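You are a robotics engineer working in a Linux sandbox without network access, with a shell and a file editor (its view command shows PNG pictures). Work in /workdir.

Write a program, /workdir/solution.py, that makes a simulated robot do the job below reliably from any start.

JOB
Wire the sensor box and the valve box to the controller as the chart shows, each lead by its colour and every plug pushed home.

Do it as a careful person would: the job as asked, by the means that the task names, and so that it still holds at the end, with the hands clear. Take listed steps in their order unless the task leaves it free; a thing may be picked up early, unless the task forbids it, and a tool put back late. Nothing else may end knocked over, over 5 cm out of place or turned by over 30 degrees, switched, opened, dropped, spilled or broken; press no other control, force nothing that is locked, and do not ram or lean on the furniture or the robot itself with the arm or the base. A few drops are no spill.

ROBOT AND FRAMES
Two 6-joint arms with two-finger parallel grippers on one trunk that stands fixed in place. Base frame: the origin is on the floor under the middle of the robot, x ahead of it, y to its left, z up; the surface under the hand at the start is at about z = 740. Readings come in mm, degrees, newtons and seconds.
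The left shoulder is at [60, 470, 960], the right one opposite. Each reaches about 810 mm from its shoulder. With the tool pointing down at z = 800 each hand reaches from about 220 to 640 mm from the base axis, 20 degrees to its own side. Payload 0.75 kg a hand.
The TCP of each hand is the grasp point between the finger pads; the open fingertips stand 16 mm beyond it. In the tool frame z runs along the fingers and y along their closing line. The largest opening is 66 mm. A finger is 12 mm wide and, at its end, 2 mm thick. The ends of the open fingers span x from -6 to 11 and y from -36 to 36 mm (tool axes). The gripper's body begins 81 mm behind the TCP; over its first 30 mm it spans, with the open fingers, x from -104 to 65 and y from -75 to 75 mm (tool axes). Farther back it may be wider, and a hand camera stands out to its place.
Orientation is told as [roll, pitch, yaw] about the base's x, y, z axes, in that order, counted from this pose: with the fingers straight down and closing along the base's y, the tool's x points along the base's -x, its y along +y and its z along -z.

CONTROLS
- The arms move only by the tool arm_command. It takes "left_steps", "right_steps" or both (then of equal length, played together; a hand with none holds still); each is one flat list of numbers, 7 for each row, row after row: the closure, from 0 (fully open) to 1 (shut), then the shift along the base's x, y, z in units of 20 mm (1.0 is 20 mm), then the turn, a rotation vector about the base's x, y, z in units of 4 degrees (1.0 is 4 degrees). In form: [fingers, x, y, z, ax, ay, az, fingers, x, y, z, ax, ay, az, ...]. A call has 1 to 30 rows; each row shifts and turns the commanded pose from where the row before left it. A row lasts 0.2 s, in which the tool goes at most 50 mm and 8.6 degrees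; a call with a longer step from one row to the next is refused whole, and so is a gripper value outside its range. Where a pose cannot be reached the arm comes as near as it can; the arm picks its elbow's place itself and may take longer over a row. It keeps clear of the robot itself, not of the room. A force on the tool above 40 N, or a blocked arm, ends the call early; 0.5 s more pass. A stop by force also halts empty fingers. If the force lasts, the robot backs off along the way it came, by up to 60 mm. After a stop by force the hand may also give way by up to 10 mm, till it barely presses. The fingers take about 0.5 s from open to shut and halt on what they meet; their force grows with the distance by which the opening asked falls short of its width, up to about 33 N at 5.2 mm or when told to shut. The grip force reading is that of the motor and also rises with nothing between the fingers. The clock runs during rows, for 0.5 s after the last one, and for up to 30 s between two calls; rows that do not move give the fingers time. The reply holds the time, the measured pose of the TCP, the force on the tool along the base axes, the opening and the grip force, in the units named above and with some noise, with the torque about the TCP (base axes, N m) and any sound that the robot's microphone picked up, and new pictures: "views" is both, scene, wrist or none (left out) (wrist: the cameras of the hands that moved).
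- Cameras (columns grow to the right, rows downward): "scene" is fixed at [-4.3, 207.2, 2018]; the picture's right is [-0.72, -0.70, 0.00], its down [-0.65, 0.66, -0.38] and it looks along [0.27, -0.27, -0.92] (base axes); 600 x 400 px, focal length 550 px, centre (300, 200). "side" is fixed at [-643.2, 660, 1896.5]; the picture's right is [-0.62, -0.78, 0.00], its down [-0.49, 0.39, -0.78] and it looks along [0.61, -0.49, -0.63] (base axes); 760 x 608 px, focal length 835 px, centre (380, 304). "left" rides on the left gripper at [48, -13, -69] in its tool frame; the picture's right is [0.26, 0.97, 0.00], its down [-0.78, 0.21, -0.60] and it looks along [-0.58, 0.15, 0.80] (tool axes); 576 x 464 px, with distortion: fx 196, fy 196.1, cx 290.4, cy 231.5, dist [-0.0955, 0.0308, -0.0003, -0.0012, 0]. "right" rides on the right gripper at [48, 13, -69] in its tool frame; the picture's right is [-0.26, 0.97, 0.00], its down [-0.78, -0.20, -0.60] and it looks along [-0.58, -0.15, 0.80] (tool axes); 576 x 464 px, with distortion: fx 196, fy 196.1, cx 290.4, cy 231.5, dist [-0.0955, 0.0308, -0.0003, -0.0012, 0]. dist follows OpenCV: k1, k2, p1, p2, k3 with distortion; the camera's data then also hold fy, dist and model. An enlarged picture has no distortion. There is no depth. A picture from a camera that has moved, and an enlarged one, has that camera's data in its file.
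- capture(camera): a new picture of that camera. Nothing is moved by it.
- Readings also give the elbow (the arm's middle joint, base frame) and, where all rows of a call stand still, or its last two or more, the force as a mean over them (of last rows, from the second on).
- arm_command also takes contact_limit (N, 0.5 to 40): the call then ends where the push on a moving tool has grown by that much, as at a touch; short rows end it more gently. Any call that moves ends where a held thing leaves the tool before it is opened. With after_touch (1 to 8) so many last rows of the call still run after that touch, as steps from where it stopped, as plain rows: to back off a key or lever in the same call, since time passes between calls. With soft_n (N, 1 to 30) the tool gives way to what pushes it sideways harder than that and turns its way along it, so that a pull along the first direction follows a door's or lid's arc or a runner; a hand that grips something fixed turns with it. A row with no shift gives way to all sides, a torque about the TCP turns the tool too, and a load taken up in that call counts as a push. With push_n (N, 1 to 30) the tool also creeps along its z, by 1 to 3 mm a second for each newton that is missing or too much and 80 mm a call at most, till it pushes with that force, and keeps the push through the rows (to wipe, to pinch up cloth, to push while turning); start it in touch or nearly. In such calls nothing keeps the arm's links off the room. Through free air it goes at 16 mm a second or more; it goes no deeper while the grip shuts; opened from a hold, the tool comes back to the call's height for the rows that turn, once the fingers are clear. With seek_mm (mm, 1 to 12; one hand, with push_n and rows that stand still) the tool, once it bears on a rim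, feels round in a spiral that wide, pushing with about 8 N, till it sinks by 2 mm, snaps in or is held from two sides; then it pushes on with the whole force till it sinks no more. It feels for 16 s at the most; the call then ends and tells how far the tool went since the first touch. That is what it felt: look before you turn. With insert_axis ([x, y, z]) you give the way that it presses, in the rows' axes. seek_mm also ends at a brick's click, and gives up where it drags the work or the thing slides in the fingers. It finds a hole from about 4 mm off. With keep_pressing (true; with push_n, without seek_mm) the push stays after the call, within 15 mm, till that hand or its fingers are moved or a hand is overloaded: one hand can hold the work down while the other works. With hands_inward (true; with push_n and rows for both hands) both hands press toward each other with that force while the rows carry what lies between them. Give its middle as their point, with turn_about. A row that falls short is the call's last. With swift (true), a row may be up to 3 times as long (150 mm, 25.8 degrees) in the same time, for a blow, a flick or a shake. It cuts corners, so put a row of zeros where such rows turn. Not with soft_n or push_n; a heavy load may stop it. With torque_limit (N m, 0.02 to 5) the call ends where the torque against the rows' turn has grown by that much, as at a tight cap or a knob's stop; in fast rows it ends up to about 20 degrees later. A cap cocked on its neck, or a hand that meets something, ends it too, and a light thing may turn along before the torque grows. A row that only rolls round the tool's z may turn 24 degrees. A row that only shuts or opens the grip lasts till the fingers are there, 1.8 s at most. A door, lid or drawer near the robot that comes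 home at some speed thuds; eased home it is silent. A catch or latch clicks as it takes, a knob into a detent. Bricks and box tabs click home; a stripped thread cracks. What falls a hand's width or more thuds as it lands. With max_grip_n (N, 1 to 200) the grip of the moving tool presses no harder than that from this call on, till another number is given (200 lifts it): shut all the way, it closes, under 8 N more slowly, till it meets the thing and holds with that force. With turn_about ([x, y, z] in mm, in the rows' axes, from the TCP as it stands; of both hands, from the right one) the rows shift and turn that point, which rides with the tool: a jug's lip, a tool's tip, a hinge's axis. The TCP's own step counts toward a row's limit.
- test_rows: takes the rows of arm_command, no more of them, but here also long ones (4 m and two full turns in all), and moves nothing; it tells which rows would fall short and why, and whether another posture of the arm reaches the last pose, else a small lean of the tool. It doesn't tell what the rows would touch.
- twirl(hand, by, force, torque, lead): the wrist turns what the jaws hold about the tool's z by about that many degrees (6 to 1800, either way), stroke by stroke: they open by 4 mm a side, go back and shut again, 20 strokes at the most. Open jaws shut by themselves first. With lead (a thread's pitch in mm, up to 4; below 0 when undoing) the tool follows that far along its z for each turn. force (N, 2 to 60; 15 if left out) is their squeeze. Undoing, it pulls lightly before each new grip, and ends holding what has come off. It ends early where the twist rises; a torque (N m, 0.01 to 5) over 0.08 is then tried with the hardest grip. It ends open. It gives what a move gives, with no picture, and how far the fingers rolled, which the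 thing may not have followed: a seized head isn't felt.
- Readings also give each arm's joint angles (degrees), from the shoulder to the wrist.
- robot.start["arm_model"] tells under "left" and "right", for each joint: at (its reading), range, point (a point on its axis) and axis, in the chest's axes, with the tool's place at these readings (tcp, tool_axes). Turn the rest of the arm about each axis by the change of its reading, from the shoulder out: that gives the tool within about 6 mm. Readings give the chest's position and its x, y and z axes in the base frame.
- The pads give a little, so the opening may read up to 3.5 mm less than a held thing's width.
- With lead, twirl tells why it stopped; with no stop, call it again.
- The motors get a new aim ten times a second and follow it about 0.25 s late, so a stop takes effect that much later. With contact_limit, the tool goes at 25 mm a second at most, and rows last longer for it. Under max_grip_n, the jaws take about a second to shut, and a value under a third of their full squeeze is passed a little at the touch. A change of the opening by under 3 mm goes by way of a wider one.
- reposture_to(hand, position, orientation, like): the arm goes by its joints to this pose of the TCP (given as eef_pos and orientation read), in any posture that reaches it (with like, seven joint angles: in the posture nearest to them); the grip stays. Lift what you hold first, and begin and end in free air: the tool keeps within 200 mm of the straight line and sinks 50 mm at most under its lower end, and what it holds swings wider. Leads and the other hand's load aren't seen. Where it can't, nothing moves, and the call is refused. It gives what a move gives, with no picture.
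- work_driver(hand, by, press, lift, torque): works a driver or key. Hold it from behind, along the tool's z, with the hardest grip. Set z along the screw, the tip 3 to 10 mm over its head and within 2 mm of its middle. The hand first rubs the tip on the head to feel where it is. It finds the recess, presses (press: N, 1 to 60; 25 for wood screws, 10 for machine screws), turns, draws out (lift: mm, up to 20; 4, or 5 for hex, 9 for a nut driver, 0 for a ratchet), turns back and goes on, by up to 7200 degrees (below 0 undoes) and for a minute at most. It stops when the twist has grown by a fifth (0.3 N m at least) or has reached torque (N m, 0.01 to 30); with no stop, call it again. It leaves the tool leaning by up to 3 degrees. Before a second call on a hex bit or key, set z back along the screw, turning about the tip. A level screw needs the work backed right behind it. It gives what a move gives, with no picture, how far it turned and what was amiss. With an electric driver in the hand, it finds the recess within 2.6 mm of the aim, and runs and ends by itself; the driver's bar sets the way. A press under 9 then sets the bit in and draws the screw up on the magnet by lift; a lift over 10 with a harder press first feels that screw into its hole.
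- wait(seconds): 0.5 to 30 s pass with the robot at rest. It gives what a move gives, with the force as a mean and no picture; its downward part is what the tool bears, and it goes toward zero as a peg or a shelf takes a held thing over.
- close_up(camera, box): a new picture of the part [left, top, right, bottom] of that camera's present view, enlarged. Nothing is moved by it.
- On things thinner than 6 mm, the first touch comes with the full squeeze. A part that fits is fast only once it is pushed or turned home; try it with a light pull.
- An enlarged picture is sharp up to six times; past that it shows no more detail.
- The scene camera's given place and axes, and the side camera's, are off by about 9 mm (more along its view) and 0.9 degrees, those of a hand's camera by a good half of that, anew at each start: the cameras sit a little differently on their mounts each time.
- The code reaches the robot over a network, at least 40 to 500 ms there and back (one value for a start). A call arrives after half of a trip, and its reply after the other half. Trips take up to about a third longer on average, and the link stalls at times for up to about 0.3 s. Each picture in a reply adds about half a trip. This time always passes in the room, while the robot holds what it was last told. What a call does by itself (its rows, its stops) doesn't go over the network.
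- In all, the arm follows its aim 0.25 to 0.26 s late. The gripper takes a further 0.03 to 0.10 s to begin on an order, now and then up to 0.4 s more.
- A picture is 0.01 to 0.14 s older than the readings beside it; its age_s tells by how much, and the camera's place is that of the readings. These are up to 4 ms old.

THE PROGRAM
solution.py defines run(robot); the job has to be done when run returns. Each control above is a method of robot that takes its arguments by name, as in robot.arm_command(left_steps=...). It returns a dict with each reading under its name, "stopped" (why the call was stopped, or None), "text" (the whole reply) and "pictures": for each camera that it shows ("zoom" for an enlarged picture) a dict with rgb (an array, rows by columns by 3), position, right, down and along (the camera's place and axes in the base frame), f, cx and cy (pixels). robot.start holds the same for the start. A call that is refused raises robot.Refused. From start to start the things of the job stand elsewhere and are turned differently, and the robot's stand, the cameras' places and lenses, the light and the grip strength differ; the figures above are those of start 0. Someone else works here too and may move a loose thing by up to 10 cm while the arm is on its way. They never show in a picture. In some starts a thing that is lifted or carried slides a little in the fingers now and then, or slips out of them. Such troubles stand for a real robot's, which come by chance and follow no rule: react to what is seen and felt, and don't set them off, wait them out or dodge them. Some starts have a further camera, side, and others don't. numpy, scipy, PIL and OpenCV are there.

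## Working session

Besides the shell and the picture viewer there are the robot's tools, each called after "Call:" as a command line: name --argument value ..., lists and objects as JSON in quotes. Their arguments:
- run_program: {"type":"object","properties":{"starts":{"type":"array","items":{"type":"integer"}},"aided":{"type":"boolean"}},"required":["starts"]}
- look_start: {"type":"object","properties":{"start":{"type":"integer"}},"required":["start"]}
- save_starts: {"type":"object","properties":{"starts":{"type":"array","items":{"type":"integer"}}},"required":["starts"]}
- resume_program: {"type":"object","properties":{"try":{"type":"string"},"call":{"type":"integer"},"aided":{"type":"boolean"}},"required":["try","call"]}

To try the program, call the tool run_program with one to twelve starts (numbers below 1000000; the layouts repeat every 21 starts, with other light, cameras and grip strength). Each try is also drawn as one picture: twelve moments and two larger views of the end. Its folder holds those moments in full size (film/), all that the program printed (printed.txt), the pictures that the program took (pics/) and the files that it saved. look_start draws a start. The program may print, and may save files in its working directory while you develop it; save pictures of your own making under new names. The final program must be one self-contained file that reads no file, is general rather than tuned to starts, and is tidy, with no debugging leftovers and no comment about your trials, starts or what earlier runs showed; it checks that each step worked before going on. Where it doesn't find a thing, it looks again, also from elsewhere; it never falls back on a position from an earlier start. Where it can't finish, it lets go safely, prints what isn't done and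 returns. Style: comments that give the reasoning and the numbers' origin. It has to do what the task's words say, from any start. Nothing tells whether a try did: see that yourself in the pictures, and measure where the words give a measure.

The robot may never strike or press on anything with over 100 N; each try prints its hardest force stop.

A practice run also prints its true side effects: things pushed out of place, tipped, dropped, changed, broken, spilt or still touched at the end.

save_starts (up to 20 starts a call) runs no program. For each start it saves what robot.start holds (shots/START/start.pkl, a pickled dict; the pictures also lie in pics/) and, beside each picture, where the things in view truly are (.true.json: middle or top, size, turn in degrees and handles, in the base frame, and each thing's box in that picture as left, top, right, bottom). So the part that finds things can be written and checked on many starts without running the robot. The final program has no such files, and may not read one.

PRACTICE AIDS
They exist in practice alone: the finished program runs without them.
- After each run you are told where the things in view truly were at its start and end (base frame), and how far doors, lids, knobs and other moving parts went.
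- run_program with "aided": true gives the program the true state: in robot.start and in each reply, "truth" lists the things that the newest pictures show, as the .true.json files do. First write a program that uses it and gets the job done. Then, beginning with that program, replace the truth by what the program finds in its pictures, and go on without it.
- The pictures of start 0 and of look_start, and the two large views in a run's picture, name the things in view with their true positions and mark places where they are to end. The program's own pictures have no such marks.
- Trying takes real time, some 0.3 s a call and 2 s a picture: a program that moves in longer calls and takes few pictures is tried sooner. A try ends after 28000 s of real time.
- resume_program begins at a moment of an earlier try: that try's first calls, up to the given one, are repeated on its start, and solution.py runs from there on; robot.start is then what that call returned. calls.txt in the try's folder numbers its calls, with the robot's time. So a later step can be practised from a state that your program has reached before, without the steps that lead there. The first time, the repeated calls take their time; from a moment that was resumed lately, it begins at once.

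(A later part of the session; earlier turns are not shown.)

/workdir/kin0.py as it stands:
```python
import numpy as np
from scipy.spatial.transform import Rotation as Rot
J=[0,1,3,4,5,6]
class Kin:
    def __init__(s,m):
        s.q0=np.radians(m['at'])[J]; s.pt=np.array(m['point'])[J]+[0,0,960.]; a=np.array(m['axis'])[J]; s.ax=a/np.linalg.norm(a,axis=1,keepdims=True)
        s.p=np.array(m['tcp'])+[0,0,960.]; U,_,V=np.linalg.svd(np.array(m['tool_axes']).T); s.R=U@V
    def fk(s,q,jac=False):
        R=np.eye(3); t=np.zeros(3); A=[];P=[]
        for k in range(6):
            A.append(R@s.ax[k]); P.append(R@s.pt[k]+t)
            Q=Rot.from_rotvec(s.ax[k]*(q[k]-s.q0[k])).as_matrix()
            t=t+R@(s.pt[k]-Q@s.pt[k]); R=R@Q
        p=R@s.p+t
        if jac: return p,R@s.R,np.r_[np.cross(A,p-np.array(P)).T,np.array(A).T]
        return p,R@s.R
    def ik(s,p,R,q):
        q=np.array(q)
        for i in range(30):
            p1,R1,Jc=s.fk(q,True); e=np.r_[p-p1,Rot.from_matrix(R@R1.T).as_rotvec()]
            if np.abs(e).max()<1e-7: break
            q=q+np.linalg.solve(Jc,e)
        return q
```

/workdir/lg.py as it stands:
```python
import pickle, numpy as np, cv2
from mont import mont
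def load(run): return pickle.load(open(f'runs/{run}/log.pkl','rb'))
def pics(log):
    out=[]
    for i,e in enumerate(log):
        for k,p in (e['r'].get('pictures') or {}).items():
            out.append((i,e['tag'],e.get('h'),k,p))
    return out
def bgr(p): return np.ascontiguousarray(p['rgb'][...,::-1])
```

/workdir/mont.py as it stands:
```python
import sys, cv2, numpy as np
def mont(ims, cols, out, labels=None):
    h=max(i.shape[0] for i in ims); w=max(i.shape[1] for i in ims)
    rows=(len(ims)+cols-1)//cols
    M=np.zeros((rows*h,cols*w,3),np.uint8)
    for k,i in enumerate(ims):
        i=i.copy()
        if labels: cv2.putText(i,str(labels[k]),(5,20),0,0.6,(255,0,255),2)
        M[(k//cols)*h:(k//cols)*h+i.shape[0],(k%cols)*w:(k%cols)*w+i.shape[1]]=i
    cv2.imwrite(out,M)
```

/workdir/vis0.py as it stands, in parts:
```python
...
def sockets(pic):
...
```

```bash
cd /workdir; df -h . | tail -1
mkdir -p src; cat > src/a_geom.py <<'E'
import cv2
import numpy as np
from scipy.ndimage import map_coordinates
from scipy.optimize import least_squares
from scipy.spatial.transform import Rotation

rad = np.radians
UP = np.array([0.0, 0.0, 1.0])


# ---------------------------------------------------------------- geometry

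def pose(rotation=np.eye(3), position=(0, 0, 0)):
    out = np.eye(4)
    out[:3, :3], out[:3, 3] = rotation, position
    return out


def turn(vector):
    return Rotation.from_rotvec(vector).as_matrix()


def apply(frame, points):
    return np.asarray(points, float) @ frame[:3, :3].T + frame[:3, 3]


def nudged(frame, change):
    """The frame shifted by change[:3] and turned about its own origin by change[3:]."""
    return pose(turn(change[3:]) @ frame[:3, :3], frame[:3, 3] + change[:3])


def difference(goal, frame):
    """The change for which nudged(frame, change) is the goal."""
    return np.r_[goal[:3, 3] - frame[:3, 3],
                 Rotation.from_matrix(goal[:3, :3] @ frame[:3, :3].T).as_rotvec()]


def unit(vector):
    return vector / np.linalg.norm(vector, axis=-1, keepdims=True)


def pointing(position, heading, rise=0.0):
    """A frame whose x has this heading and rise, and whose y is level."""
    return pose(turn(UP * heading) @ turn([0, -rise, 0]), position)


def heading_of(frame):
    return np.arctan2(frame[1, 0], frame[0, 0])


def wrapped(angle):
    return (angle + np.pi) % (2 * np.pi) - np.pi


def nearest_rotation(matrix):
    left, _, right = np.linalg.svd(matrix)
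    return left @ right


# ---------------------------------------------------------------- pictures

class Picture:
    """One picture. `read` is the camera's pose as reported, `pose` the best guess of it."""

    def __init__(self, data):
        self.rgb = data["rgb"].astype(np.float32)
        self.grey = self.rgb.mean(axis=2)
        self.height, self.width = self.grey.shape
        axes = np.array([data["right"], data["down"], data["along"]]).T
        self.read = self.pose = pose(nearest_rotation(axes), data["position"])
        self.f = data["f"]
        # The given centre counts from the picture's edge, an array from its first pixel's middle.
        self.lens = np.array([[self.f, 0, data["cx"] - 0.5],
                              [0, data.get("fy", self.f), data["cy"] - 0.5], [0, 0, 1]])
        self.dist = np.array(data.get("dist", np.zeros(5)), float)
        self._masks = {}

    @property
    def eye(self):
        return self.pose[:3, 3]

    def project(self, points, camera=None):
        """Pixels of world points. What lies behind the camera lands far outside."""
        camera = self.pose if camera is None else camera
        local = (np.asarray(points, float) - camera[:3, 3]) @ camera[:3, :3]
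        x, y = np.moveaxis(local[..., :2] / np.maximum(local[..., 2:], 1e-3), -1, 0)
        k1, k2, p1, p2, k3 = self.dist
        r = np.minimum(x * x + y * y, 9.0)
        gain = 1 + r * (k1 + r * (k2 + r * k3))
        u = x * gain + 2 * p1 * x * y + p2 * (r + 2 * x * x)
        v = y * gain + 2 * p2 * x * y + p1 * (r + 2 * y * y)
        pixels = np.stack([u, v], -1) * np.diag(self.lens)[:2] + self.lens[:2, 2]
        return np.where(local[..., 2:] > 1, np.clip(pixels, -1e4, 1e4), -1e4)

    def rays(self, pixels):
        """Unit directions, in the world, of an (n, 2) array of pixels."""
        flat = cv2.undistortPointsIter(np.asarray(pixels, float).reshape(-1, 1, 2), self.lens,
                                       self.dist, None, None, (3, 30, 1e-9)).reshape(-1, 2)
        return unit(np.c_[flat, np.ones(len(flat))]) @ self.pose[:3, :3].T

    def on_level(self, pixels, height):
        """Where the pixels' rays meet a level plane; rays that don't go down end far away."""
        rays = self.rays(pixels)
        return self.eye + rays * ((self.eye[2] - height) / np.maximum(-rays[:, 2:], 1e-3))

    def shows(self, pixels, margin=0):
        return np.all((pixels >= margin) & (pixels <= np.array([self.width, self.height]) - 1 - margin), -1)

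    def sample(self, image, pixels):
        return map_coordinates(image, [pixels[..., 1], pixels[..., 0]], order=1, mode="nearest")

    def mask(self, kind):
        """1 where the picture has a lead's colour, any of them ("lead"), or the fingers' "black"."""
        if kind not in self._masks:
            hue, saturation, value = cv2.split(cv2.cvtColor(self.rgb / 255, cv2.COLOR_RGB2HSV))
            if kind == "lead":
                found = sum(self.mask(colour) for colour in HUES) > 0
            elif kind == "black":
                found = (self.rgb.max(axis=2) < 0.42 * np.percentile(self.grey, 90)) & (self.mask("lead") == 0)
            else:
                middle, spread, least = HUES[kind]
                found = ((abs((hue - middle + 180) % 360 - 180) < spread)
                         & (saturation > least) & (saturation * value > 0.11))
            self._masks[kind] = found.astype(np.float32)
        return self._masks[kind]

    def strength(self, colour):
        """How much of the colour each pixel has; it steps up at a lead's edge on any ground."""
        r, g, b = cv2.split(self.rgb)
        return {"red": r - np.maximum(g, b), "yellow": np.minimum(r, g) - b,
                "green": g - np.maximum(r, b), "blue": b - np.maximum(r, g)}[colour]


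# Per colour: hue and its spread in degrees, and the least saturation. Under warm light the beige
# table reaches a saturation of 0.5, hence the higher limit for its neighbours, red and yellow.
HUES = {"red": (0, 17, 0.55), "yellow": (48, 14, 0.62), "green": (132, 35, 0.38), "blue": (224, 15, 0.42)}


class Outline:
    """Points on a thing's outline, in its own frame, with the directions along and out of it."""

    def __init__(self, points, along, outward):
        self.points, self.along, self.outward = (
            np.broadcast_to(np.asarray(part, float), np.shape(points)) for part in (points, along, outward))

    @staticmethod
    def joined(parts):
        return Outline(*(np.concatenate([getattr(part, name) for part in parts])
                         for name in ("points", "along", "outward")))

    @staticmethod
    def line(start, end, outward, count):
        start, end = np.array(start, float), np.array(end, float)
        share = (np.arange(count)[:, None] + 0.5) / count
        return Outline(start + share * (end - start), unit(end - start), outward)


def find_edges(picture, image, pixels, normals, reach, least_step):
    """Searches along each normal, `reach` pixels either way, for the place where the image falls
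    most steeply. Gives the offsets, and whether there is a clear edge of the expected direction."""
    steps = np.arange(-np.ceil(reach) - 1, np.ceil(reach) + 1.1, 0.5)
    places = pixels[:, None] + normals[:, None] * steps[:, None]
    values = picture.sample(image, places)
    fall = values[:, :-4] - values[:, 4:]
    rows = np.arange(len(pixels))
    best = 1 + np.argmax(fall[:, 1:-1] * (1 - 0.3 * abs(steps[3:-3]) / (reach + 1)), axis=1)
    before, peak, after = fall[rows, best - 1], fall[rows, best], fall[rows, best + 1]
    bend = before - 2 * peak + after
    between = np.clip(0.5 * (before - after) / np.minimum(bend, -1e-6), -1, 1)
    offsets = steps[best + 2] + 0.5 * between
    found = pixels + normals * offsets[:, None]
    across = normals[:, ::-1] * [1, -1]
    aside = abs(picture.sample(image, found + across) - picture.sample(image, found - across))
    return offsets, (peak > least_step) & (aside < 0.4 * peak) & (bend < 0) & picture.shows(found, 3)


def fit_outline(picture, image, outline_at, place, prior, reaches, least_step, accept=None, start=None):
    """Fits parameters so that an outline lies on the image's edges (bright inside, dark outside).

    outline_at(x) gives the Outline and place(x, points) its pixels. prior holds the standard
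    deviations of the parameters about zero. Each entry of reaches is one round's search width in
    pixels. accept(inner, outer) may veto edges by the pixels just inside and outside of them.
    Gives the parameters, their covariance, the outline and which of its points found their edge."""
    prior = np.asarray(prior, float)
    x = np.zeros(len(prior)) if start is None else np.array(start, float)
    for reach in reaches:
        outline = outline_at(x)
        pixels = place(x, outline.points)
        along = place(x, outline.points + 0.1 * outline.along) - pixels
        normals = unit(along[:, ::-1] * [1, -1] + 1e-12)
        normals *= np.sign(((place(x, outline.points + 0.1 * outline.outward) - pixels) * normals).sum(1))[:, None]
        offsets, good = find_edges(picture, image, pixels, normals, reach, least_step)
        edges = pixels + normals * offsets[:, None]
        if accept:
            good &= accept(edges - 2.5 * normals, edges + 2.5 * normals)

        def misses(x):
            return ((place(x, outline.points) - edges) * normals).sum(1)

        slopes = np.stack([(misses(x + 1e-3 * d) + offsets) / 1e-3 for d in np.diag(prior)], 1)
        # Tukey weights, narrowed step by step, drop the edges of other things. An edge point is
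        # taken as good to 0.5 px, which allows for the errors that its neighbours share.
        step = np.zeros(len(x))
        for width in np.geomspace(2.0 * reach, max(0.4 * reach, 1.0), 6):
            weights = good * np.maximum(1 - ((slopes @ step - offsets) / width) ** 2, 0) ** 2 / 0.5 ** 2
            information = slopes.T @ (slopes * weights[:, None]) + np.eye(len(x))
            step = np.linalg.solve(information, slopes.T @ (weights * offsets) - x / prior)
        x = x + step * prior
    return x, np.linalg.inv(information) * np.outer(prior, prior), outline, good & (abs(misses(x)) < 1.0)
E
cat > t4.py <<'E'
from lg import *
exec(open('src/a_geom.py').read())
from devlib import pose as rpose
np.set_printoptions(precision=2,suppress=True,linewidth=200)
def fing(w,m):
    # m: far x, near x, thickness, far slope, near slope, outer slope, y offset
    parts=[]
    for s in (1,-1):
        y=s*(w/2+m[6]); A=np.array([m[0],y,16]);B=np.array([m[1],y,16]);C=B+[0,s*m[2],0]
        parts+=[Outline.line(A+[0,0,-.5],A+18*np.array([m[3],0,-1]),[-1,-s,0],20),Outline.line(A+[.7,0,0],B-[.7,0,0],[0,-s,1],12),
          Outline.line(B+[0,s*.4,0],C-[0,s*.4,0],[1,0,1],3),Outline.line(C+[0,0,-.3],C+14*np.array([m[4],s*m[5],-1]),[1,s,0],20)]
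    return Outline.joined(parts)
m=np.array([-6,6,1.5,-.0,.25,.5,0])
data=[]
for run in ['004_start0','004_start1','004_start3','004_start4']:
    log=load(run)
    for h in ('left','right'):
        p,R=rpose(log[0]['r'],h); M=np.linalg.inv(pose(R,p))@Picture(log[0]['r']['pictures'][h]).read
        P=[x for x in pics(log) if x[1]=='fing' and x[2]==h]
        v=[(Picture(P[k][4]),log[P[k][0]-1]['r'][h+'_gripper_width']) for k in (1,3)]
        data.append([run,h,M,v,np.zeros(6)])
# coarse from contours
def corner(pic):
    m=(pic.mask('black')>0).astype(np.uint8); m=cv2.morphologyEx(m,cv2.MORPH_OPEN,np.ones((2,2)))
    cs=sorted(cv2.findContours(m,cv2.RETR_EXTERNAL,cv2.CHAIN_APPROX_NONE)[0],key=cv2.contourArea)[-2:]
    return sorted([c[:,0].astype(float) for c in cs],key=lambda c:c[:,0].mean())
obs=[]
for D in data:
    for pic,w in D[3]:
        pic.pose=D[2]; cs=corner(pic)
        obs.append((D,pic,w,[c[pic.shows(c,3)] for c in cs]))
    pic,w=D[3][1]; pic.pose=D[2]; A=[];b=[]
    for c,s in zip(corner(pic),(-1,1)):
        r=pic.rays(c); t=r[np.argmax(np.arctan2(r[:,0],r[:,2])-.3*s*r[:,1])]
        N=np.eye(3)-np.outer(t,t); A.append(N); b.append(N@([6,s*w/2,16]-D[2][:3,3]))
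    D[4][:3]=np.linalg.lstsq(np.vstack(A),np.concatenate(b),rcond=None)[0]; print(D[0],D[1],D[4])
from scipy.spatial import cKDTree
for it,reach in enumerate([60,40,20,10,5,3,2,2]):
    T=[]
    for k,D in enumerate(data):
        for pic,w in D[3]:
            o=fing(w,m); cam=nudged(D[2],D[4]); px=pic.project(o.points,cam); al=pic.project(o.points+.1*o.along,cam)-px
            n=unit(al[:,::-1]*[1,-1]); n*=np.sign(((pic.project(o.points+.1*o.outward,cam)-px)*n).sum(1))[:,None]
            off,g=find_edges(pic,-pic.grey,px,n,reach,15); T.append((k,pic,w,px+n*off[:,None],n,g&pic.shows(px,3)))
    def res(x):
        mm=x[:7].copy(); out=[[(mm[0]+6)*100,(mm[1]-6)*2]]
        for k,pic,w,e,n,g in T:
            out.append(((pic.project(fing(w,mm).points,nudged(data[k][2],x[7+6*k:13+6*k]))-e)*n).sum(1)[g])
        for k in range(len(data)): out.append(x[10+6*k:13+6*k]/rad(.5)*.5)
        return np.concatenate(out)
    s=least_squares(res,np.r_[m,np.concatenate([D[4] for D in data])],loss='cauchy',f_scale=max(.3,reach/8),x_scale='jac',max_nfev=12)
    m=s.x[:7]
    for k,D in enumerate(data): D[4]=s.x[7+6*k:13+6*k]
    print(reach,m.round(3),np.median(abs(s.fun)),len(s.fun))
ims=[]
for D in data:
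    print(D[0],D[1],D[4][:3],np.degrees(D[4][3:]))
    pic,w=D[3][1]; im=pic.rgb[...,::-1].astype(np.uint8).copy()
    for u in pic.project(fing(w,m).points,nudged(D[2],D[4])): cv2.circle(im,tuple(np.round(u).astype(int).tolist()),1,(0,255,0),-1)
    ims.append(im)
mont(ims[:2],2,'v/a.png')
E
python3 t4.py
```

```text
/dev/vda        252G  1.9G   80G   3% /
004_start0 left [ 4.69 -4.84 -2.58  0.    0.    0.  ]
004_start0 right [ 1.28  1.47 -1.44  0.    0.    0.  ]
004_start1 left [-5.38  0.09  9.08  0.    0.    0.  ]
004_start1 right [-8.62 -0.55  3.11  0.    0.    0.  ]
004_start3 left [-0.31 -0.3  -7.02  0.    0.    0.  ]
004_start3 right [-3.03  1.99 -0.7   0.    0.    0.  ]
004_start4 left [-7.81  5.98 -1.96  0.    0.    0.  ]
004_start4 right [-0.74 -1.54 -4.5   0.    0.    0.  ]
60 [-6.    4.71  1.55 -0.13  0.25  0.11  0.51] 0.41330609792735884 1649
40 [-6.    4.33  1.64 -0.14  0.27  0.19  0.41] 0.3400836890546157 1735
20 [-6.    4.34  1.64 -0.14  0.27  0.22  0.39] 0.3151322878211271 1752
10 [-6.    4.37  1.66 -0.13  0.26  0.25  0.4 ] 0.2634724064021755 1746
5 [-6.    4.4   1.69 -0.13  0.25  0.28  0.38] 0.21116546162030952 1746
3 [-6.    4.39  1.71 -0.12  0.25  0.3   0.34] 0.19070963740928773 1744
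2 [-6.    4.37  1.72 -0.12  0.24  0.31  0.31] 0.1743763908105515 1703
2 [-6.    4.37  1.71 -0.12  0.24  0.31  0.31] 0.16279009579032166 1701
004_start0 left [ 4.5  -1.88 -5.55] [ 1.75 -0.24  0.41]
004_start0 right [ 0.67  0.47 -2.52] [-0.61 -0.48 -0.31]
004_start1 left [-6.33  1.84  6.54] [0.96 0.04 0.79]
004_start1 right [-7.88 -1.73  2.53] [-0.57 -1.48 -0.82]
004_start3 left [ 0.76  1.77 -9.32] [ 1.29 -1.07  0.29]
004_start3 right [-3.05 -0.21 -2.78] [-1.61 -0.73  0.03]
004_start4 left [-7.18  6.74 -2.65] [ 0.41 -1.29  0.08]
004_start4 right [-0.65 -3.08 -5.91] [-1.26 -0.91  0.28]
```

View /workdir/v/a.png

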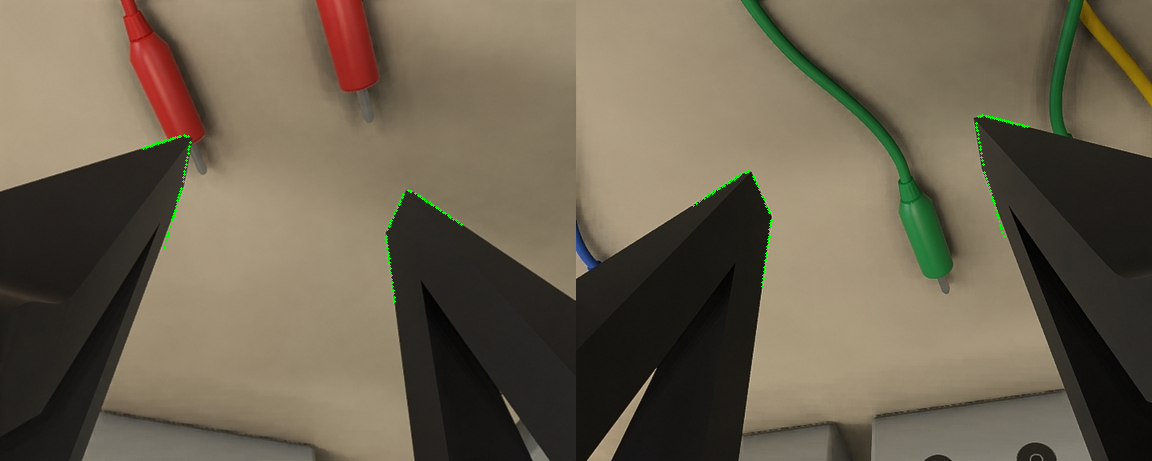

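```bash
cd /workdir; python3 - <<'E'
s=open('t4.py').read()
s=s.replace("A+18*np.array([m[3],0,-1])","A+25*np.array([m[3],s*m[7],-1])").replace("C+14*np","C+20*np")
s=s.replace("m=np.array([-6,6,1.5,-.0,.25,.5,0])","m=np.array([-6,5,1.7,-.1,.24,.33,0.3,0])")
s=s.replace("x[:7]","x[:8]").replace("7+6*k:13+6*k","8+6*k:14+6*k").replace("10+6*k:13+6*k","11+6*k:14+6*k")
s=s.replace("[60,40,20,10,5,3,2,2]","[40,20,10,10,5,5,3,2]").replace("max_nfev=12","max_nfev=30").replace("(mm[1]-6)*2","(mm[1]-6)*.2")
s=s.replace("loss='cauchy',f_scale=max(.3,reach/8)","loss='soft_l1' if reach>4 else 'cauchy',f_scale=max(.5,reach/5)")
s=s.replace("; print(D[0],D[1],D[4])","")
open('t4.py','w').write(s)
E
time python3 t4.py
```

```text
40 [-6.    4.27  1.87 -0.32  0.2   0.4   0.1   0.09] 0.21950365096569646 1629
20 [-6.    4.1   1.9  -0.36  0.19  0.42 -0.03  0.1 ] 0.18200059316232745 1686
10 [-6.    4.14  1.89 -0.35  0.2   0.42  0.01  0.09] 0.16567840853549287 1678
10 [-6.    4.14  1.89 -0.35  0.2   0.42  0.01  0.09] 0.15714173013187172 1678
5 [-6.    4.15  1.89 -0.35  0.19  0.43 -0.01  0.1 ] 0.14858880644040184 1678
5 [-6.    4.15  1.89 -0.35  0.19  0.44 -0.02  0.1 ] 0.14986930897880235 1679
3 [-6.    4.15  1.89 -0.35  0.19  0.43 -0.02  0.1 ] 0.14511160332166284 1679
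2 [-6.    4.15  1.89 -0.35  0.19  0.43 -0.03  0.1 ] 0.14108433183147118 1678
004_start0 left [ 3.21 -4.07 -4.28] [ 0.67 -0.01 -0.11]
004_start0 right [-0.91  2.56 -1.58] [0.44 0.02 0.16]
004_start1 left [-8.19  0.69  7.02] [0.28 0.93 0.51]
004_start1 right [-10.32   0.42   3.04] [ 0.6  -0.28 -0.34]
004_start3 left [-1.1  -0.46 -8.54] [ 0.23 -0.42 -0.18]
004_start3 right [-4.98  1.3  -2.18] [-0.81  0.07  0.34]
004_start4 left [-9.42  5.83 -2.49] [-0.07 -0.2  -0.09]
004_start4 right [-2.16 -1.7  -5.14] [-0.56 -0.43  0.57]
real	0m16.806s
user	0m20.029s
sys	0m0.287s
```

View /workdir/v/a.png

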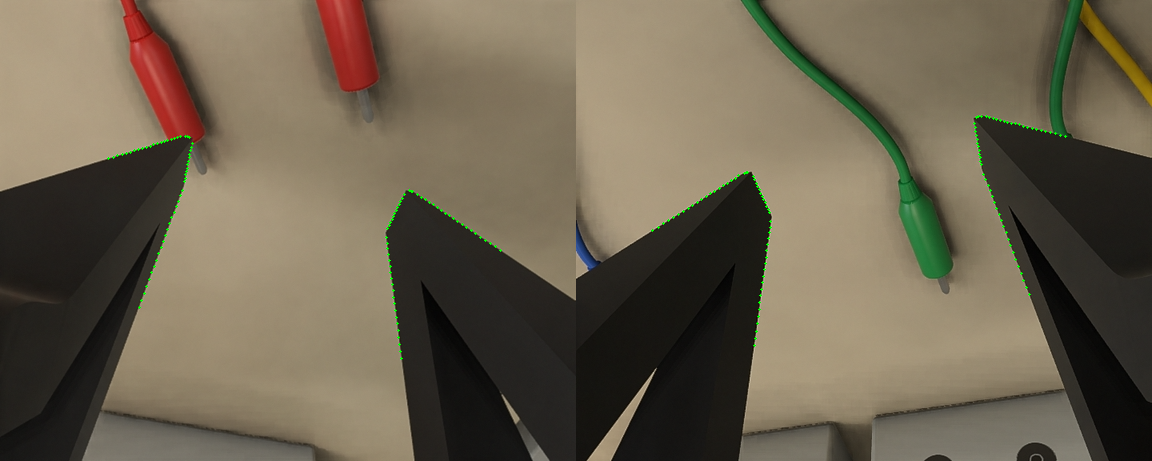

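```bash
cd /workdir
cat > src/b_vision.py <<'E'


# ---------------------------------------------------------------- the fingers

# A fingertip in the tool frame, measured in the hand cameras' pictures: its end runs from TIP_FAR
# to TIP_NEAR (the camera's side), and the finger flares above it.
TIP_FAR, TIP_NEAR, TIP_Z, TIP_THICK = -1.6, 8.55, 16.0, 1.9


def finger_outline(opening):
    parts = []
    for side in (1, -1):
        far = np.array([TIP_FAR, side * opening / 2, TIP_Z])
        near = np.array([TIP_NEAR, side * opening / 2, TIP_Z])
        outer = near + [0, side * TIP_THICK, 0]
        parts += [Outline.line(far, far + 25 * np.array([-0.35, 0.10 * side, -1]), [-1, -side, 0], 20),
                  Outline.line(far + [0.7, 0, 0], near - [0.7, 0, 0], [0, -side, 1], 12),
                  Outline.line(outer, outer + 20 * np.array([0.19, 0.43 * side, -1]), [1, side, 0], 20)]
    return Outline.joined(parts)


def find_mount(picture, mount, opening):
    """The camera's true pose in the tool frame, from the fingertips' outline, or None."""
    outline = finger_outline(opening)
    inside, outside = (outline.points + side * unit(outline.outward) for side in (-0.8, 1.2))
    # The mount is off by about 5 mm, more along its view: try all places within three times that.
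    grid = np.mgrid[-10:10.1, -10:10.1, -20:20.1].reshape(3, -1).T @ mount[:3, :3].T
    light = cv2.GaussianBlur(np.log(picture.rgb.max(axis=2) + 10), (0, 0), 1.5)
    contrast = (picture.sample(light, picture.project(outside - grid[:, None], mount))
                - picture.sample(light, picture.project(inside - grid[:, None], mount)))
    shift = grid[np.argmax(np.clip(contrast, -0.3, 0.6).mean(axis=1))]
    x, _, _, found = fit_outline(
        picture, -picture.grey, lambda x: outline, lambda x, points: picture.project(points, nudged(mount, x)),
        [8, 8, 8, rad(0.5), rad(0.5), rad(0.5)], (8, 5, 3, 2), 12, start=np.r_[shift, 0, 0, 0])
    return nudged(mount, x) if min(half.mean() for half in np.split(found, 2)) > 0.7 else None


# ---------------------------------------------------------------- the boxes

# Sizes read off rectified pictures of the boxes' fronts. A box's frame lies on its front, in the
# middle of its sockets; x points into the box and y to the left.
TABLE = 740.0
SOCKET_Z = TABLE + 35.0
SOCKET_RADIUS = 8.5
STRIPE = (19.6, 28.6)                        # the dark band's edges above the sockets
BOX_TOP, BOX_DEPTH, BOX_END = 30.0, 60.0, 31.0
BOX_SOCKETS = ((25.0, -25.0), (112.5, 67.5, 22.5, -22.5, -67.5, -112.5), (25.0, -25.0))
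BOX_APART = 222.0                            # about this far from the controller's middle to a box's
SOCKETS = [(box, y) for box, places in enumerate(BOX_SOCKETS) for y in places]
SOCKET_NAMES = ("sensor +", "sensor SIG", "24 V", "IN 1", "IN 2", "OUT 1", "OUT 2", "0 V", "valve +", "valve -")


def box_outline(box):
    angles = np.linspace(0, 2 * np.pi, 24, endpoint=False)
    outward = np.c_[0 * angles, np.cos(angles), np.sin(angles)]
    parts = [Outline(SOCKET_RADIUS * outward + [0, y, 0], np.cross([1, 0, 0], outward), outward)
             for y in BOX_SOCKETS[box]]
    end = BOX_SOCKETS[box][0] + BOX_END - 4
    parts += [Outline.line([0, -end, z], [0, end, z], [0, 0, side], int(end / 4)) for z, side in zip(STRIPE, (-1, 1))]
    return Outline.joined(parts)


def find_discs(picture):
    """The middles of the dark round things, placed at the range where they would be sockets."""
    grey = cv2.GaussianBlur(picture.grey, (0, 0), 0.6)
    size = int(picture.f * 0.3) | 1
    ground = cv2.morphologyEx(grey, cv2.MORPH_CLOSE, np.ones((size, size), np.uint8))
    dark = cv2.morphologyEx((grey < 0.62 * ground).astype(np.uint8), cv2.MORPH_OPEN, np.ones((2, 2), np.uint8))
    middles = []
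    for contour in cv2.findContours(np.roll(dark, (-1, -1), (0, 1)), cv2.RETR_LIST, cv2.CHAIN_APPROX_NONE)[0]:
        if not 20 <= len(contour) <= 600:
            continue
        centre, sizes, angle = cv2.fitEllipse(contour)
        if min(sizes) < 6 or max(sizes) > 2.5 * min(sizes):
            continue
        spokes = np.linspace(0, 2 * np.pi, 36, endpoint=False)
        axes = turn(UP * rad(angle))[:2, :2]
        circle = np.c_[np.cos(spokes), np.sin(spokes)]
        pixels = centre + (circle * (np.array(sizes) + 1) / 2) @ axes.T + 0.5
        normals = unit((circle / sizes) @ axes.T)
        offsets, good = find_edges(picture, -picture.grey, pixels, normals, 2, 10)
        good &= abs(offsets) < 1.5
        if good.mean() < 0.85:
            continue
        rays = picture.rays((pixels + normals * offsets[:, None])[good])
        view = unit(rays.mean(axis=0))
        across = np.linalg.svd(view[None])[2][1:]
        centre, sizes, _ = cv2.fitEllipse((1000 * rays @ across.T).astype(np.float32))
        view = unit(view + np.array(centre) @ across / 1000)
        middles.append(picture.eye + view * 2000 * SOCKET_RADIUS / max(sizes))
    return np.array(middles).reshape(-1, 3)


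class Row:
    """The three boxes: sensor, controller and valve, from left to right."""

    def __init__(self, controller):
        self.controller = controller
        # x, y and heading of each box from where it would stand in a straight row
        self.offsets = np.zeros((3, 3))
        self.outlines = [box_outline(box) for box in range(3)]

    def box(self, box, offsets=None):
        x, y, heading = (self.offsets if offsets is None else offsets)[box]
        return self.controller @ pointing([x, y + (1 - box) * BOX_APART, 0], heading)

    def socket(self, index):
        box, y = SOCKETS[index]
        return self.box(box) @ pose(position=[0, y, 0])

    def middles(self):
        return np.array([self.socket(index)[:3, 3] for index in range(len(SOCKETS))])

    def depth_in(self, points):
        """How far behind the nearest box's front the points lie; below 0 before it."""
        points = np.asarray(points, float)
        local = np.array([apply(np.linalg.inv(self.box(box)), points) for box in range(3)])
        beside = np.array([abs(local[box][..., 1]) - BOX_SOCKETS[box][0] for box in range(3)])
        return np.take_along_axis(local[..., 0], np.argmin(beside, axis=0)[None], 0)[0]

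    def fit(self, picture, spread, start=None, measure=None, reaches=(4, 2.5, 1.5)):
        """Fits the camera's pose to the boxes' fronts. The pose may change by spread @ x, for x of
        unit variance. With `measure`, that end box's place is fitted too, and kept.
        Gives x, its covariance, and how much of each socket's rim was found."""
        owner = np.concatenate([np.full(len(o.points), box) for box, o in enumerate(self.outlines)])
        outline = Outline.joined(self.outlines)

        def offsets(x):
            out = self.offsets.copy()
            if measure is not None:
                out[measure] += x[6:]
            return out

        def place(x, points):
            world = np.concatenate([apply(self.box(box, offsets(x)), points[owner == box]) for box in range(3)])
            return picture.project(world, nudged(picture.pose, spread @ x[:6]))

        def accept(inner, outer):
            lead = picture.mask("lead")
            return picture.sample(lead, inner) + picture.sample(lead, outer) < 0.2

        prior = np.ones(6) if measure is None else np.r_[np.ones(6), 5, 5, rad(4)]
        start = None if start is None else np.r_[start, np.zeros(len(prior) - 6)]
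        x, covariance, _, found = fit_outline(picture, -picture.grey, lambda x: outline, place, prior,
                                              reaches, 12, accept, start)
        self.offsets = offsets(x)
        rims = np.concatenate([found[owner == box][:24 * len(BOX_SOCKETS[box])] for box in range(3)])
        return x[:6], covariance[:6, :6], rims.reshape(-1, 24).mean(axis=1)


def match_row(discs):
    """Tells which discs are which sockets: {socket: middle}, or None if that isn't clear."""
    # The hand's reported pose is off by up to 6 degrees, which is 50 mm at the far sockets.
    discs = discs[abs(discs[:, 2] - SOCKET_Z) < 70]
    places = np.array([y + (1 - box) * BOX_APART for box, y in SOCKETS])
    slack = np.array([4.0 if box == 1 else 16.0 for box, _ in SOCKETS])
    matches = {}
    for left in discs:
        for right in discs:
            length = np.linalg.norm(left - right)
            count = round(length / 45)
            if not 2 <= count <= 5 or abs(length - 45 * count) > 4 or left[1] - right[1] < 0.8 * length:
                continue
            along = (left - right) / (45 * count)
            for first in range(2, 8 - count):
                misses = discs[None] - (left + (places - places[first])[:, None] * along)[:, None]
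                # a disc's range is less sure than its direction
                misses = np.hypot(misses @ along, 0.4 * np.linalg.norm(np.cross(misses, along), axis=2))
                match = tuple((k, misses[k].argmin()) for k in range(len(places)) if misses[k].min() < slack[k])
                matches[match] = len(match)
    ranked = sorted(matches, key=matches.get, reverse=True)
    if not ranked or len(ranked[0]) < 5:
        return None
    if any(len(other) == len(ranked[0]) and not set(other) & set(ranked[0]) for other in ranked[1:]):
        return None
    return {socket: discs[disc] for socket, disc in ranked[0]}


# ---------------------------------------------------------------- the plugs

# A plug's frame lies in the middle of its barrel, with x toward the pin. The profile, as pairs of
# x and radius, was read off an enlarged side view: strain relief, taper, barrel, front face.
PLUG_RADIUS = 6.0
PLUG_FRONT = 14.5
PIN_LENGTH = 13.4
PROFILE = np.array([[-25.6, 2.55], [-19.2, 3.7], [-14.5, 6.0], [14.5, 6.0], [14.5, 0.0]])


def plug_outline(eye):
    """The outline of a plug as seen from `eye`, which is given in the plug's frame."""
    far, toward = np.hypot(eye[1], eye[2]), np.arctan2(eye[2], eye[1])
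    steps = np.diff(PROFILE, axis=0)
    normals = unit(np.c_[-steps[:, 1], steps[:, 0]])
    # A stretch of the profile faces the eye at angles round the axis whose cosine exceeds this.
    limits = (PROFILE[:-1, 1] - normals[:, 0] / np.maximum(normals[:, 1], 1e-6) * (eye[0] - PROFILE[:-1, 0])) / far
    parts = []
    for k, count in enumerate((4, 5, 24)):
        for side in (1, -1):
            if abs(limits[k]) < 0.97:
                angle = toward + side * np.arccos(limits[k])
                spoke = np.array([0, np.cos(angle), np.sin(angle)])
                ends = [[x, 0, 0] + radius * spoke for x, radius in PROFILE[k:k + 2]]
                parts.append(Outline.line(*ends, normals[k, 1] * spoke + [normals[k, 0], 0, 0], count))
    angles = np.linspace(0, 2 * np.pi, 36, endpoint=False)
    for k in (2, 3):                         # the barrel's rims, where one side faces the eye and one doesn't
        angle = toward + angles[(np.cos(angles) > limits[k - 1]) != (np.cos(angles) > limits[k])]
        spokes = np.c_[0 * angle, np.cos(angle), np.sin(angle)]
        outward = normals[k - 1] + normals[k]
        parts.append(Outline([PROFILE[k, 0], 0, 0] + PROFILE[k, 1] * spokes, np.cross([1, 0, 0], spokes),
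                             outward[1] * spokes + [outward[0], 0, 0]))
    return Outline.joined(parts)


class Plug:
    """A plug as one picture showed it. Of its outline, `sides` is the share found on the worse of
    the barrel's sides, and `front` and `back` count the points found on its rim and its taper."""

    def __init__(self, frame, covariance, outline, found):
        self.frame, self.covariance = frame, covariance
        x = outline.points[:, 0]
        barrel = np.flatnonzero((x > PROFILE[2, 0] + 0.1) & (x < PLUG_FRONT - 0.1))
        self.sides = min(half.mean() for half in np.split(found[barrel], 2)) if len(barrel) else 0.0
        self.front = int(found[x > PLUG_FRONT - 0.1].sum())
        self.back = int(found[x < PROFILE[2, 0] + 0.1].sum())

    @property
    def middle(self):
        return self.frame[:3, 3]


def fit_plug(picture, colour, frame, prior, reaches):
    """Fits a plug near `frame`. prior: its sureness along x, y, z and about y and z of that frame."""
    def at(x):
        return frame @ pose(turn([0, x[3], x[4]]), x[:3])

    def accept(inner, outer):
        own = picture.mask(colour)
        return (picture.sample(own, inner) > 0.5) & (picture.sample(own, outer) < 0.5)

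    x, covariance, outline, found = fit_outline(
        picture, picture.strength(colour), lambda x: plug_outline(apply(np.linalg.inv(at(x)), picture.eye)),
        lambda x, points: picture.project(apply(at(x), points)), prior, reaches, 8, accept)
    return Plug(at(x), covariance, outline, found)


def plug_likeness(picture, colour, middles, axes):
    """How well plugs with these middles and axes explain the picture's patch of the colour, up to 1.
    Where a finger or another lead may hide them, the picture counts for little either way."""
    inside = np.array([(x, y) for x in np.linspace(-13, 13, 7) for y in (-4.4, 0, 4.4)]
                      + [(-17, 2.5), (-17, -2.5), (-21, 0), (-24, 0), (-27, 0), (-28, 0)])
    outside = np.array([(x, y) for x in np.linspace(-12, 12, 4) for y in (-8.5, 8.5)]
                       + [(x, y) for x in (-22, -25, -28) for y in (-5.5, 5.5)])
    ahead = np.array([(x, y) for x in (2, 5) for y in (-3.5, 0, 3.5)])
    views = unit(middles - picture.eye)
    across = unit(np.cross(views, axes))
    # Seen aslant, the front rim bulges forward.
    cosine = np.minimum(abs((views * axes).sum(1)), 0.9)
    bulge = PLUG_FRONT + PLUG_RADIUS * cosine / np.sqrt(1 - cosine ** 2)

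    def pixels(spots, shift=0.0):
        along = spots[None, :, :1] + np.reshape(shift, (-1, 1, 1))
        return picture.project(middles[:, None] + along * axes[:, None] + spots[None, :, 1:] * across[:, None])

    own = picture.mask(colour)
    hidden = np.clip(picture.mask("lead") + picture.mask("black") - own, 0, 1)
    spots = pixels(inside)
    score = np.where(picture.shows(spots), picture.sample(own + 0.55 * hidden, spots), 0.5).mean(1)
    return (score - 0.6 * picture.sample(own, pixels(outside)).mean(1)
            - 0.3 * picture.sample(own, pixels(ahead, bulge)).mean(1))


def find_plugs(picture, colour, wanted):
    """All plugs of the colour that lie on the table where wanted(points) allows them."""
    own = cv2.morphologyEx(picture.mask(colour).astype(np.uint8), cv2.MORPH_CLOSE, np.ones((3, 3), np.uint8))
    thickness = cv2.distanceTransform(own, cv2.DIST_L2, 5)
    ridge = np.argwhere((thickness > 1.4) & (thickness >= cv2.dilate(thickness, np.ones((3, 3))) - 0.01))[:, ::-1]
    if not len(ridge):
        return []
    level = TABLE + PLUG_RADIUS
    spots = picture.on_level(ridge, level)
    scale = np.linalg.norm(spots - picture.eye, axis=1) * ((picture.rays(ridge) @ picture.pose[:3, 2]) / picture.f)
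    radii = thickness[ridge[:, 1], ridge[:, 0]] * scale
    # A cable's radius is 1.9 mm, so what is twice as thick may be a plug.
    order = [k for k in np.argsort(-radii) if 3.4 < radii[k] < 14]
    order = [k for k, allowed in zip(order, wanted(spots[order])) if allowed] if order else []
    headings, shifts, sideways = np.mgrid[0:2 * np.pi:rad(7.5), -12:12.1:2, -1.5:1.6:1.5].reshape(3, -1)
    axes = np.c_[np.cos(headings), np.sin(headings), 0 * headings]
    tried, plugs = [], []
    for k in order:
        if any(np.linalg.norm(spots[k] - spot) < 9 for spot in tried) or len(tried) > 14:
            continue
        tried.append(spots[k])
        middles = spots[k] + shifts[:, None] * axes + sideways[:, None] * np.cross(UP, axes)
        scores = plug_likeness(picture, colour, middles, axes)
        best = np.argmax(scores)
        if scores[best] < 0.6:
            continue
        frame = pointing(middles[best], headings[best])
        reach = max(2.0, 1.5 / scale[k])
        plug = fit_plug(picture, colour, frame, [8, 8, 6, rad(6), rad(10)], np.geomspace(reach, 1.5, 4))
        plug.likeness = plug_likeness(picture, colour, plug.middle[None], plug.frame[None, :3, 0])[0]
        if plug.likeness > 0.7 and plug.sides > 0.25 and plug.front + plug.back >= 5:
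            plugs.append(plug)
    plugs.sort(key=lambda plug: -plug.likeness - 0.2 * plug.sides)
    return [plug for k, plug in enumerate(plugs)
            if all(np.linalg.norm(np.cross(unit(better.middle - picture.eye), plug.middle - picture.eye)) > 10
                   for better in plugs[:k])]
E
cat > src_all.py <<'E'
import glob
for f in sorted(glob.glob('/workdir/src/*.py')): exec(compile(open(f).read(),f,'exec'))
np.set_printoptions(precision=2,suppress=True,linewidth=200)
E
cat > t5.py <<'E'
from lg import *
exec(open('src_all.py').read())
from devlib import pose as rpose
from kin0 import *
import time
for run in ['004_start0','004_start1','004_start3','004_start4']:
    log=load(run)
    for h in ('left','right'):
        p,R=rpose(log[0]['r'],h); M0=np.linalg.inv(pose(R,p))@Picture(log[0]['r']['pictures'][h]).read
        P=[x for x in pics(log) if x[1]=='fing' and x[2]==h]
        t=time.time(); M=find_mount(Picture(P[3][4]),M0,40.0); print(run,h,'mount',None if M is None else difference(M,M0)[:3],round(time.time()-t,1))
        P=[x for x in pics(log) if x[1]=='row' and x[2]==h]
        for ks in ((1,2),(4,5)):
            ps=[Picture(P[k][4]) for k in ks]
            d=np.concatenate([find_discs(p) for p in ps]); m=match_row(d)
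            print('   ',len(d),None if m is None else list(m))
E
python3 t5.py
```

```text
004_start0 left mount [ 7.11 -4.33 -4.62] 1.0
    12 [0, 1, 2, 3, 4, 5, 6, 7]
    11 [0, 1, 2, 3, 4, 5, 6, 7]
004_start0 right mount [ 3.26  2.77 -2.12] 0.8
    15 [0, 1, 2, 3, 4, 5, 6, 7, 8, 9]
    16 [0, 1, 2, 3, 4, 5, 6, 7, 8, 9]
004_start1 left mount [-3.76  0.22  6.56] 0.9
    14 [0, 1, 2, 3, 4, 5, 6, 7, 8, 9]
    15 [0, 1, 2, 3, 4, 5, 6, 7, 8, 9]
004_start1 right mount [-6.13  0.71  2.51] 0.7
    11 [2, 3, 4, 5, 6, 7, 8, 9]
    14 [3, 4, 5, 6, 7, 8, 9]
004_start3 left mount [ 2.93 -0.72 -9.1 ] 0.7
    11 [0, 1, 2, 3, 4, 5, 6, 7, 8, 9]
    14 [0, 1, 2, 3, 5, 6, 7, 8, 9]
004_start3 right mount [-0.81  1.68 -2.47] 0.7
    10 [2, 3, 4, 5, 6, 7, 8, 9]
    11 [3, 4, 5, 6, 7, 8, 9]
004_start4 left mount [-5.24  5.32 -2.89] 0.7
    15 [0, 1, 3, 4, 5, 6, 7, 8, 9]
    13 [0, 1, 2, 3, 4, 5, 6, 7, 8]
004_start4 right mount [ 2.02 -1.15 -5.53] 0.8
    8 [2, 3, 4, 5, 6, 7, 8, 9]
    12 [2, 3, 4, 5, 6, 7, 8, 9]
```

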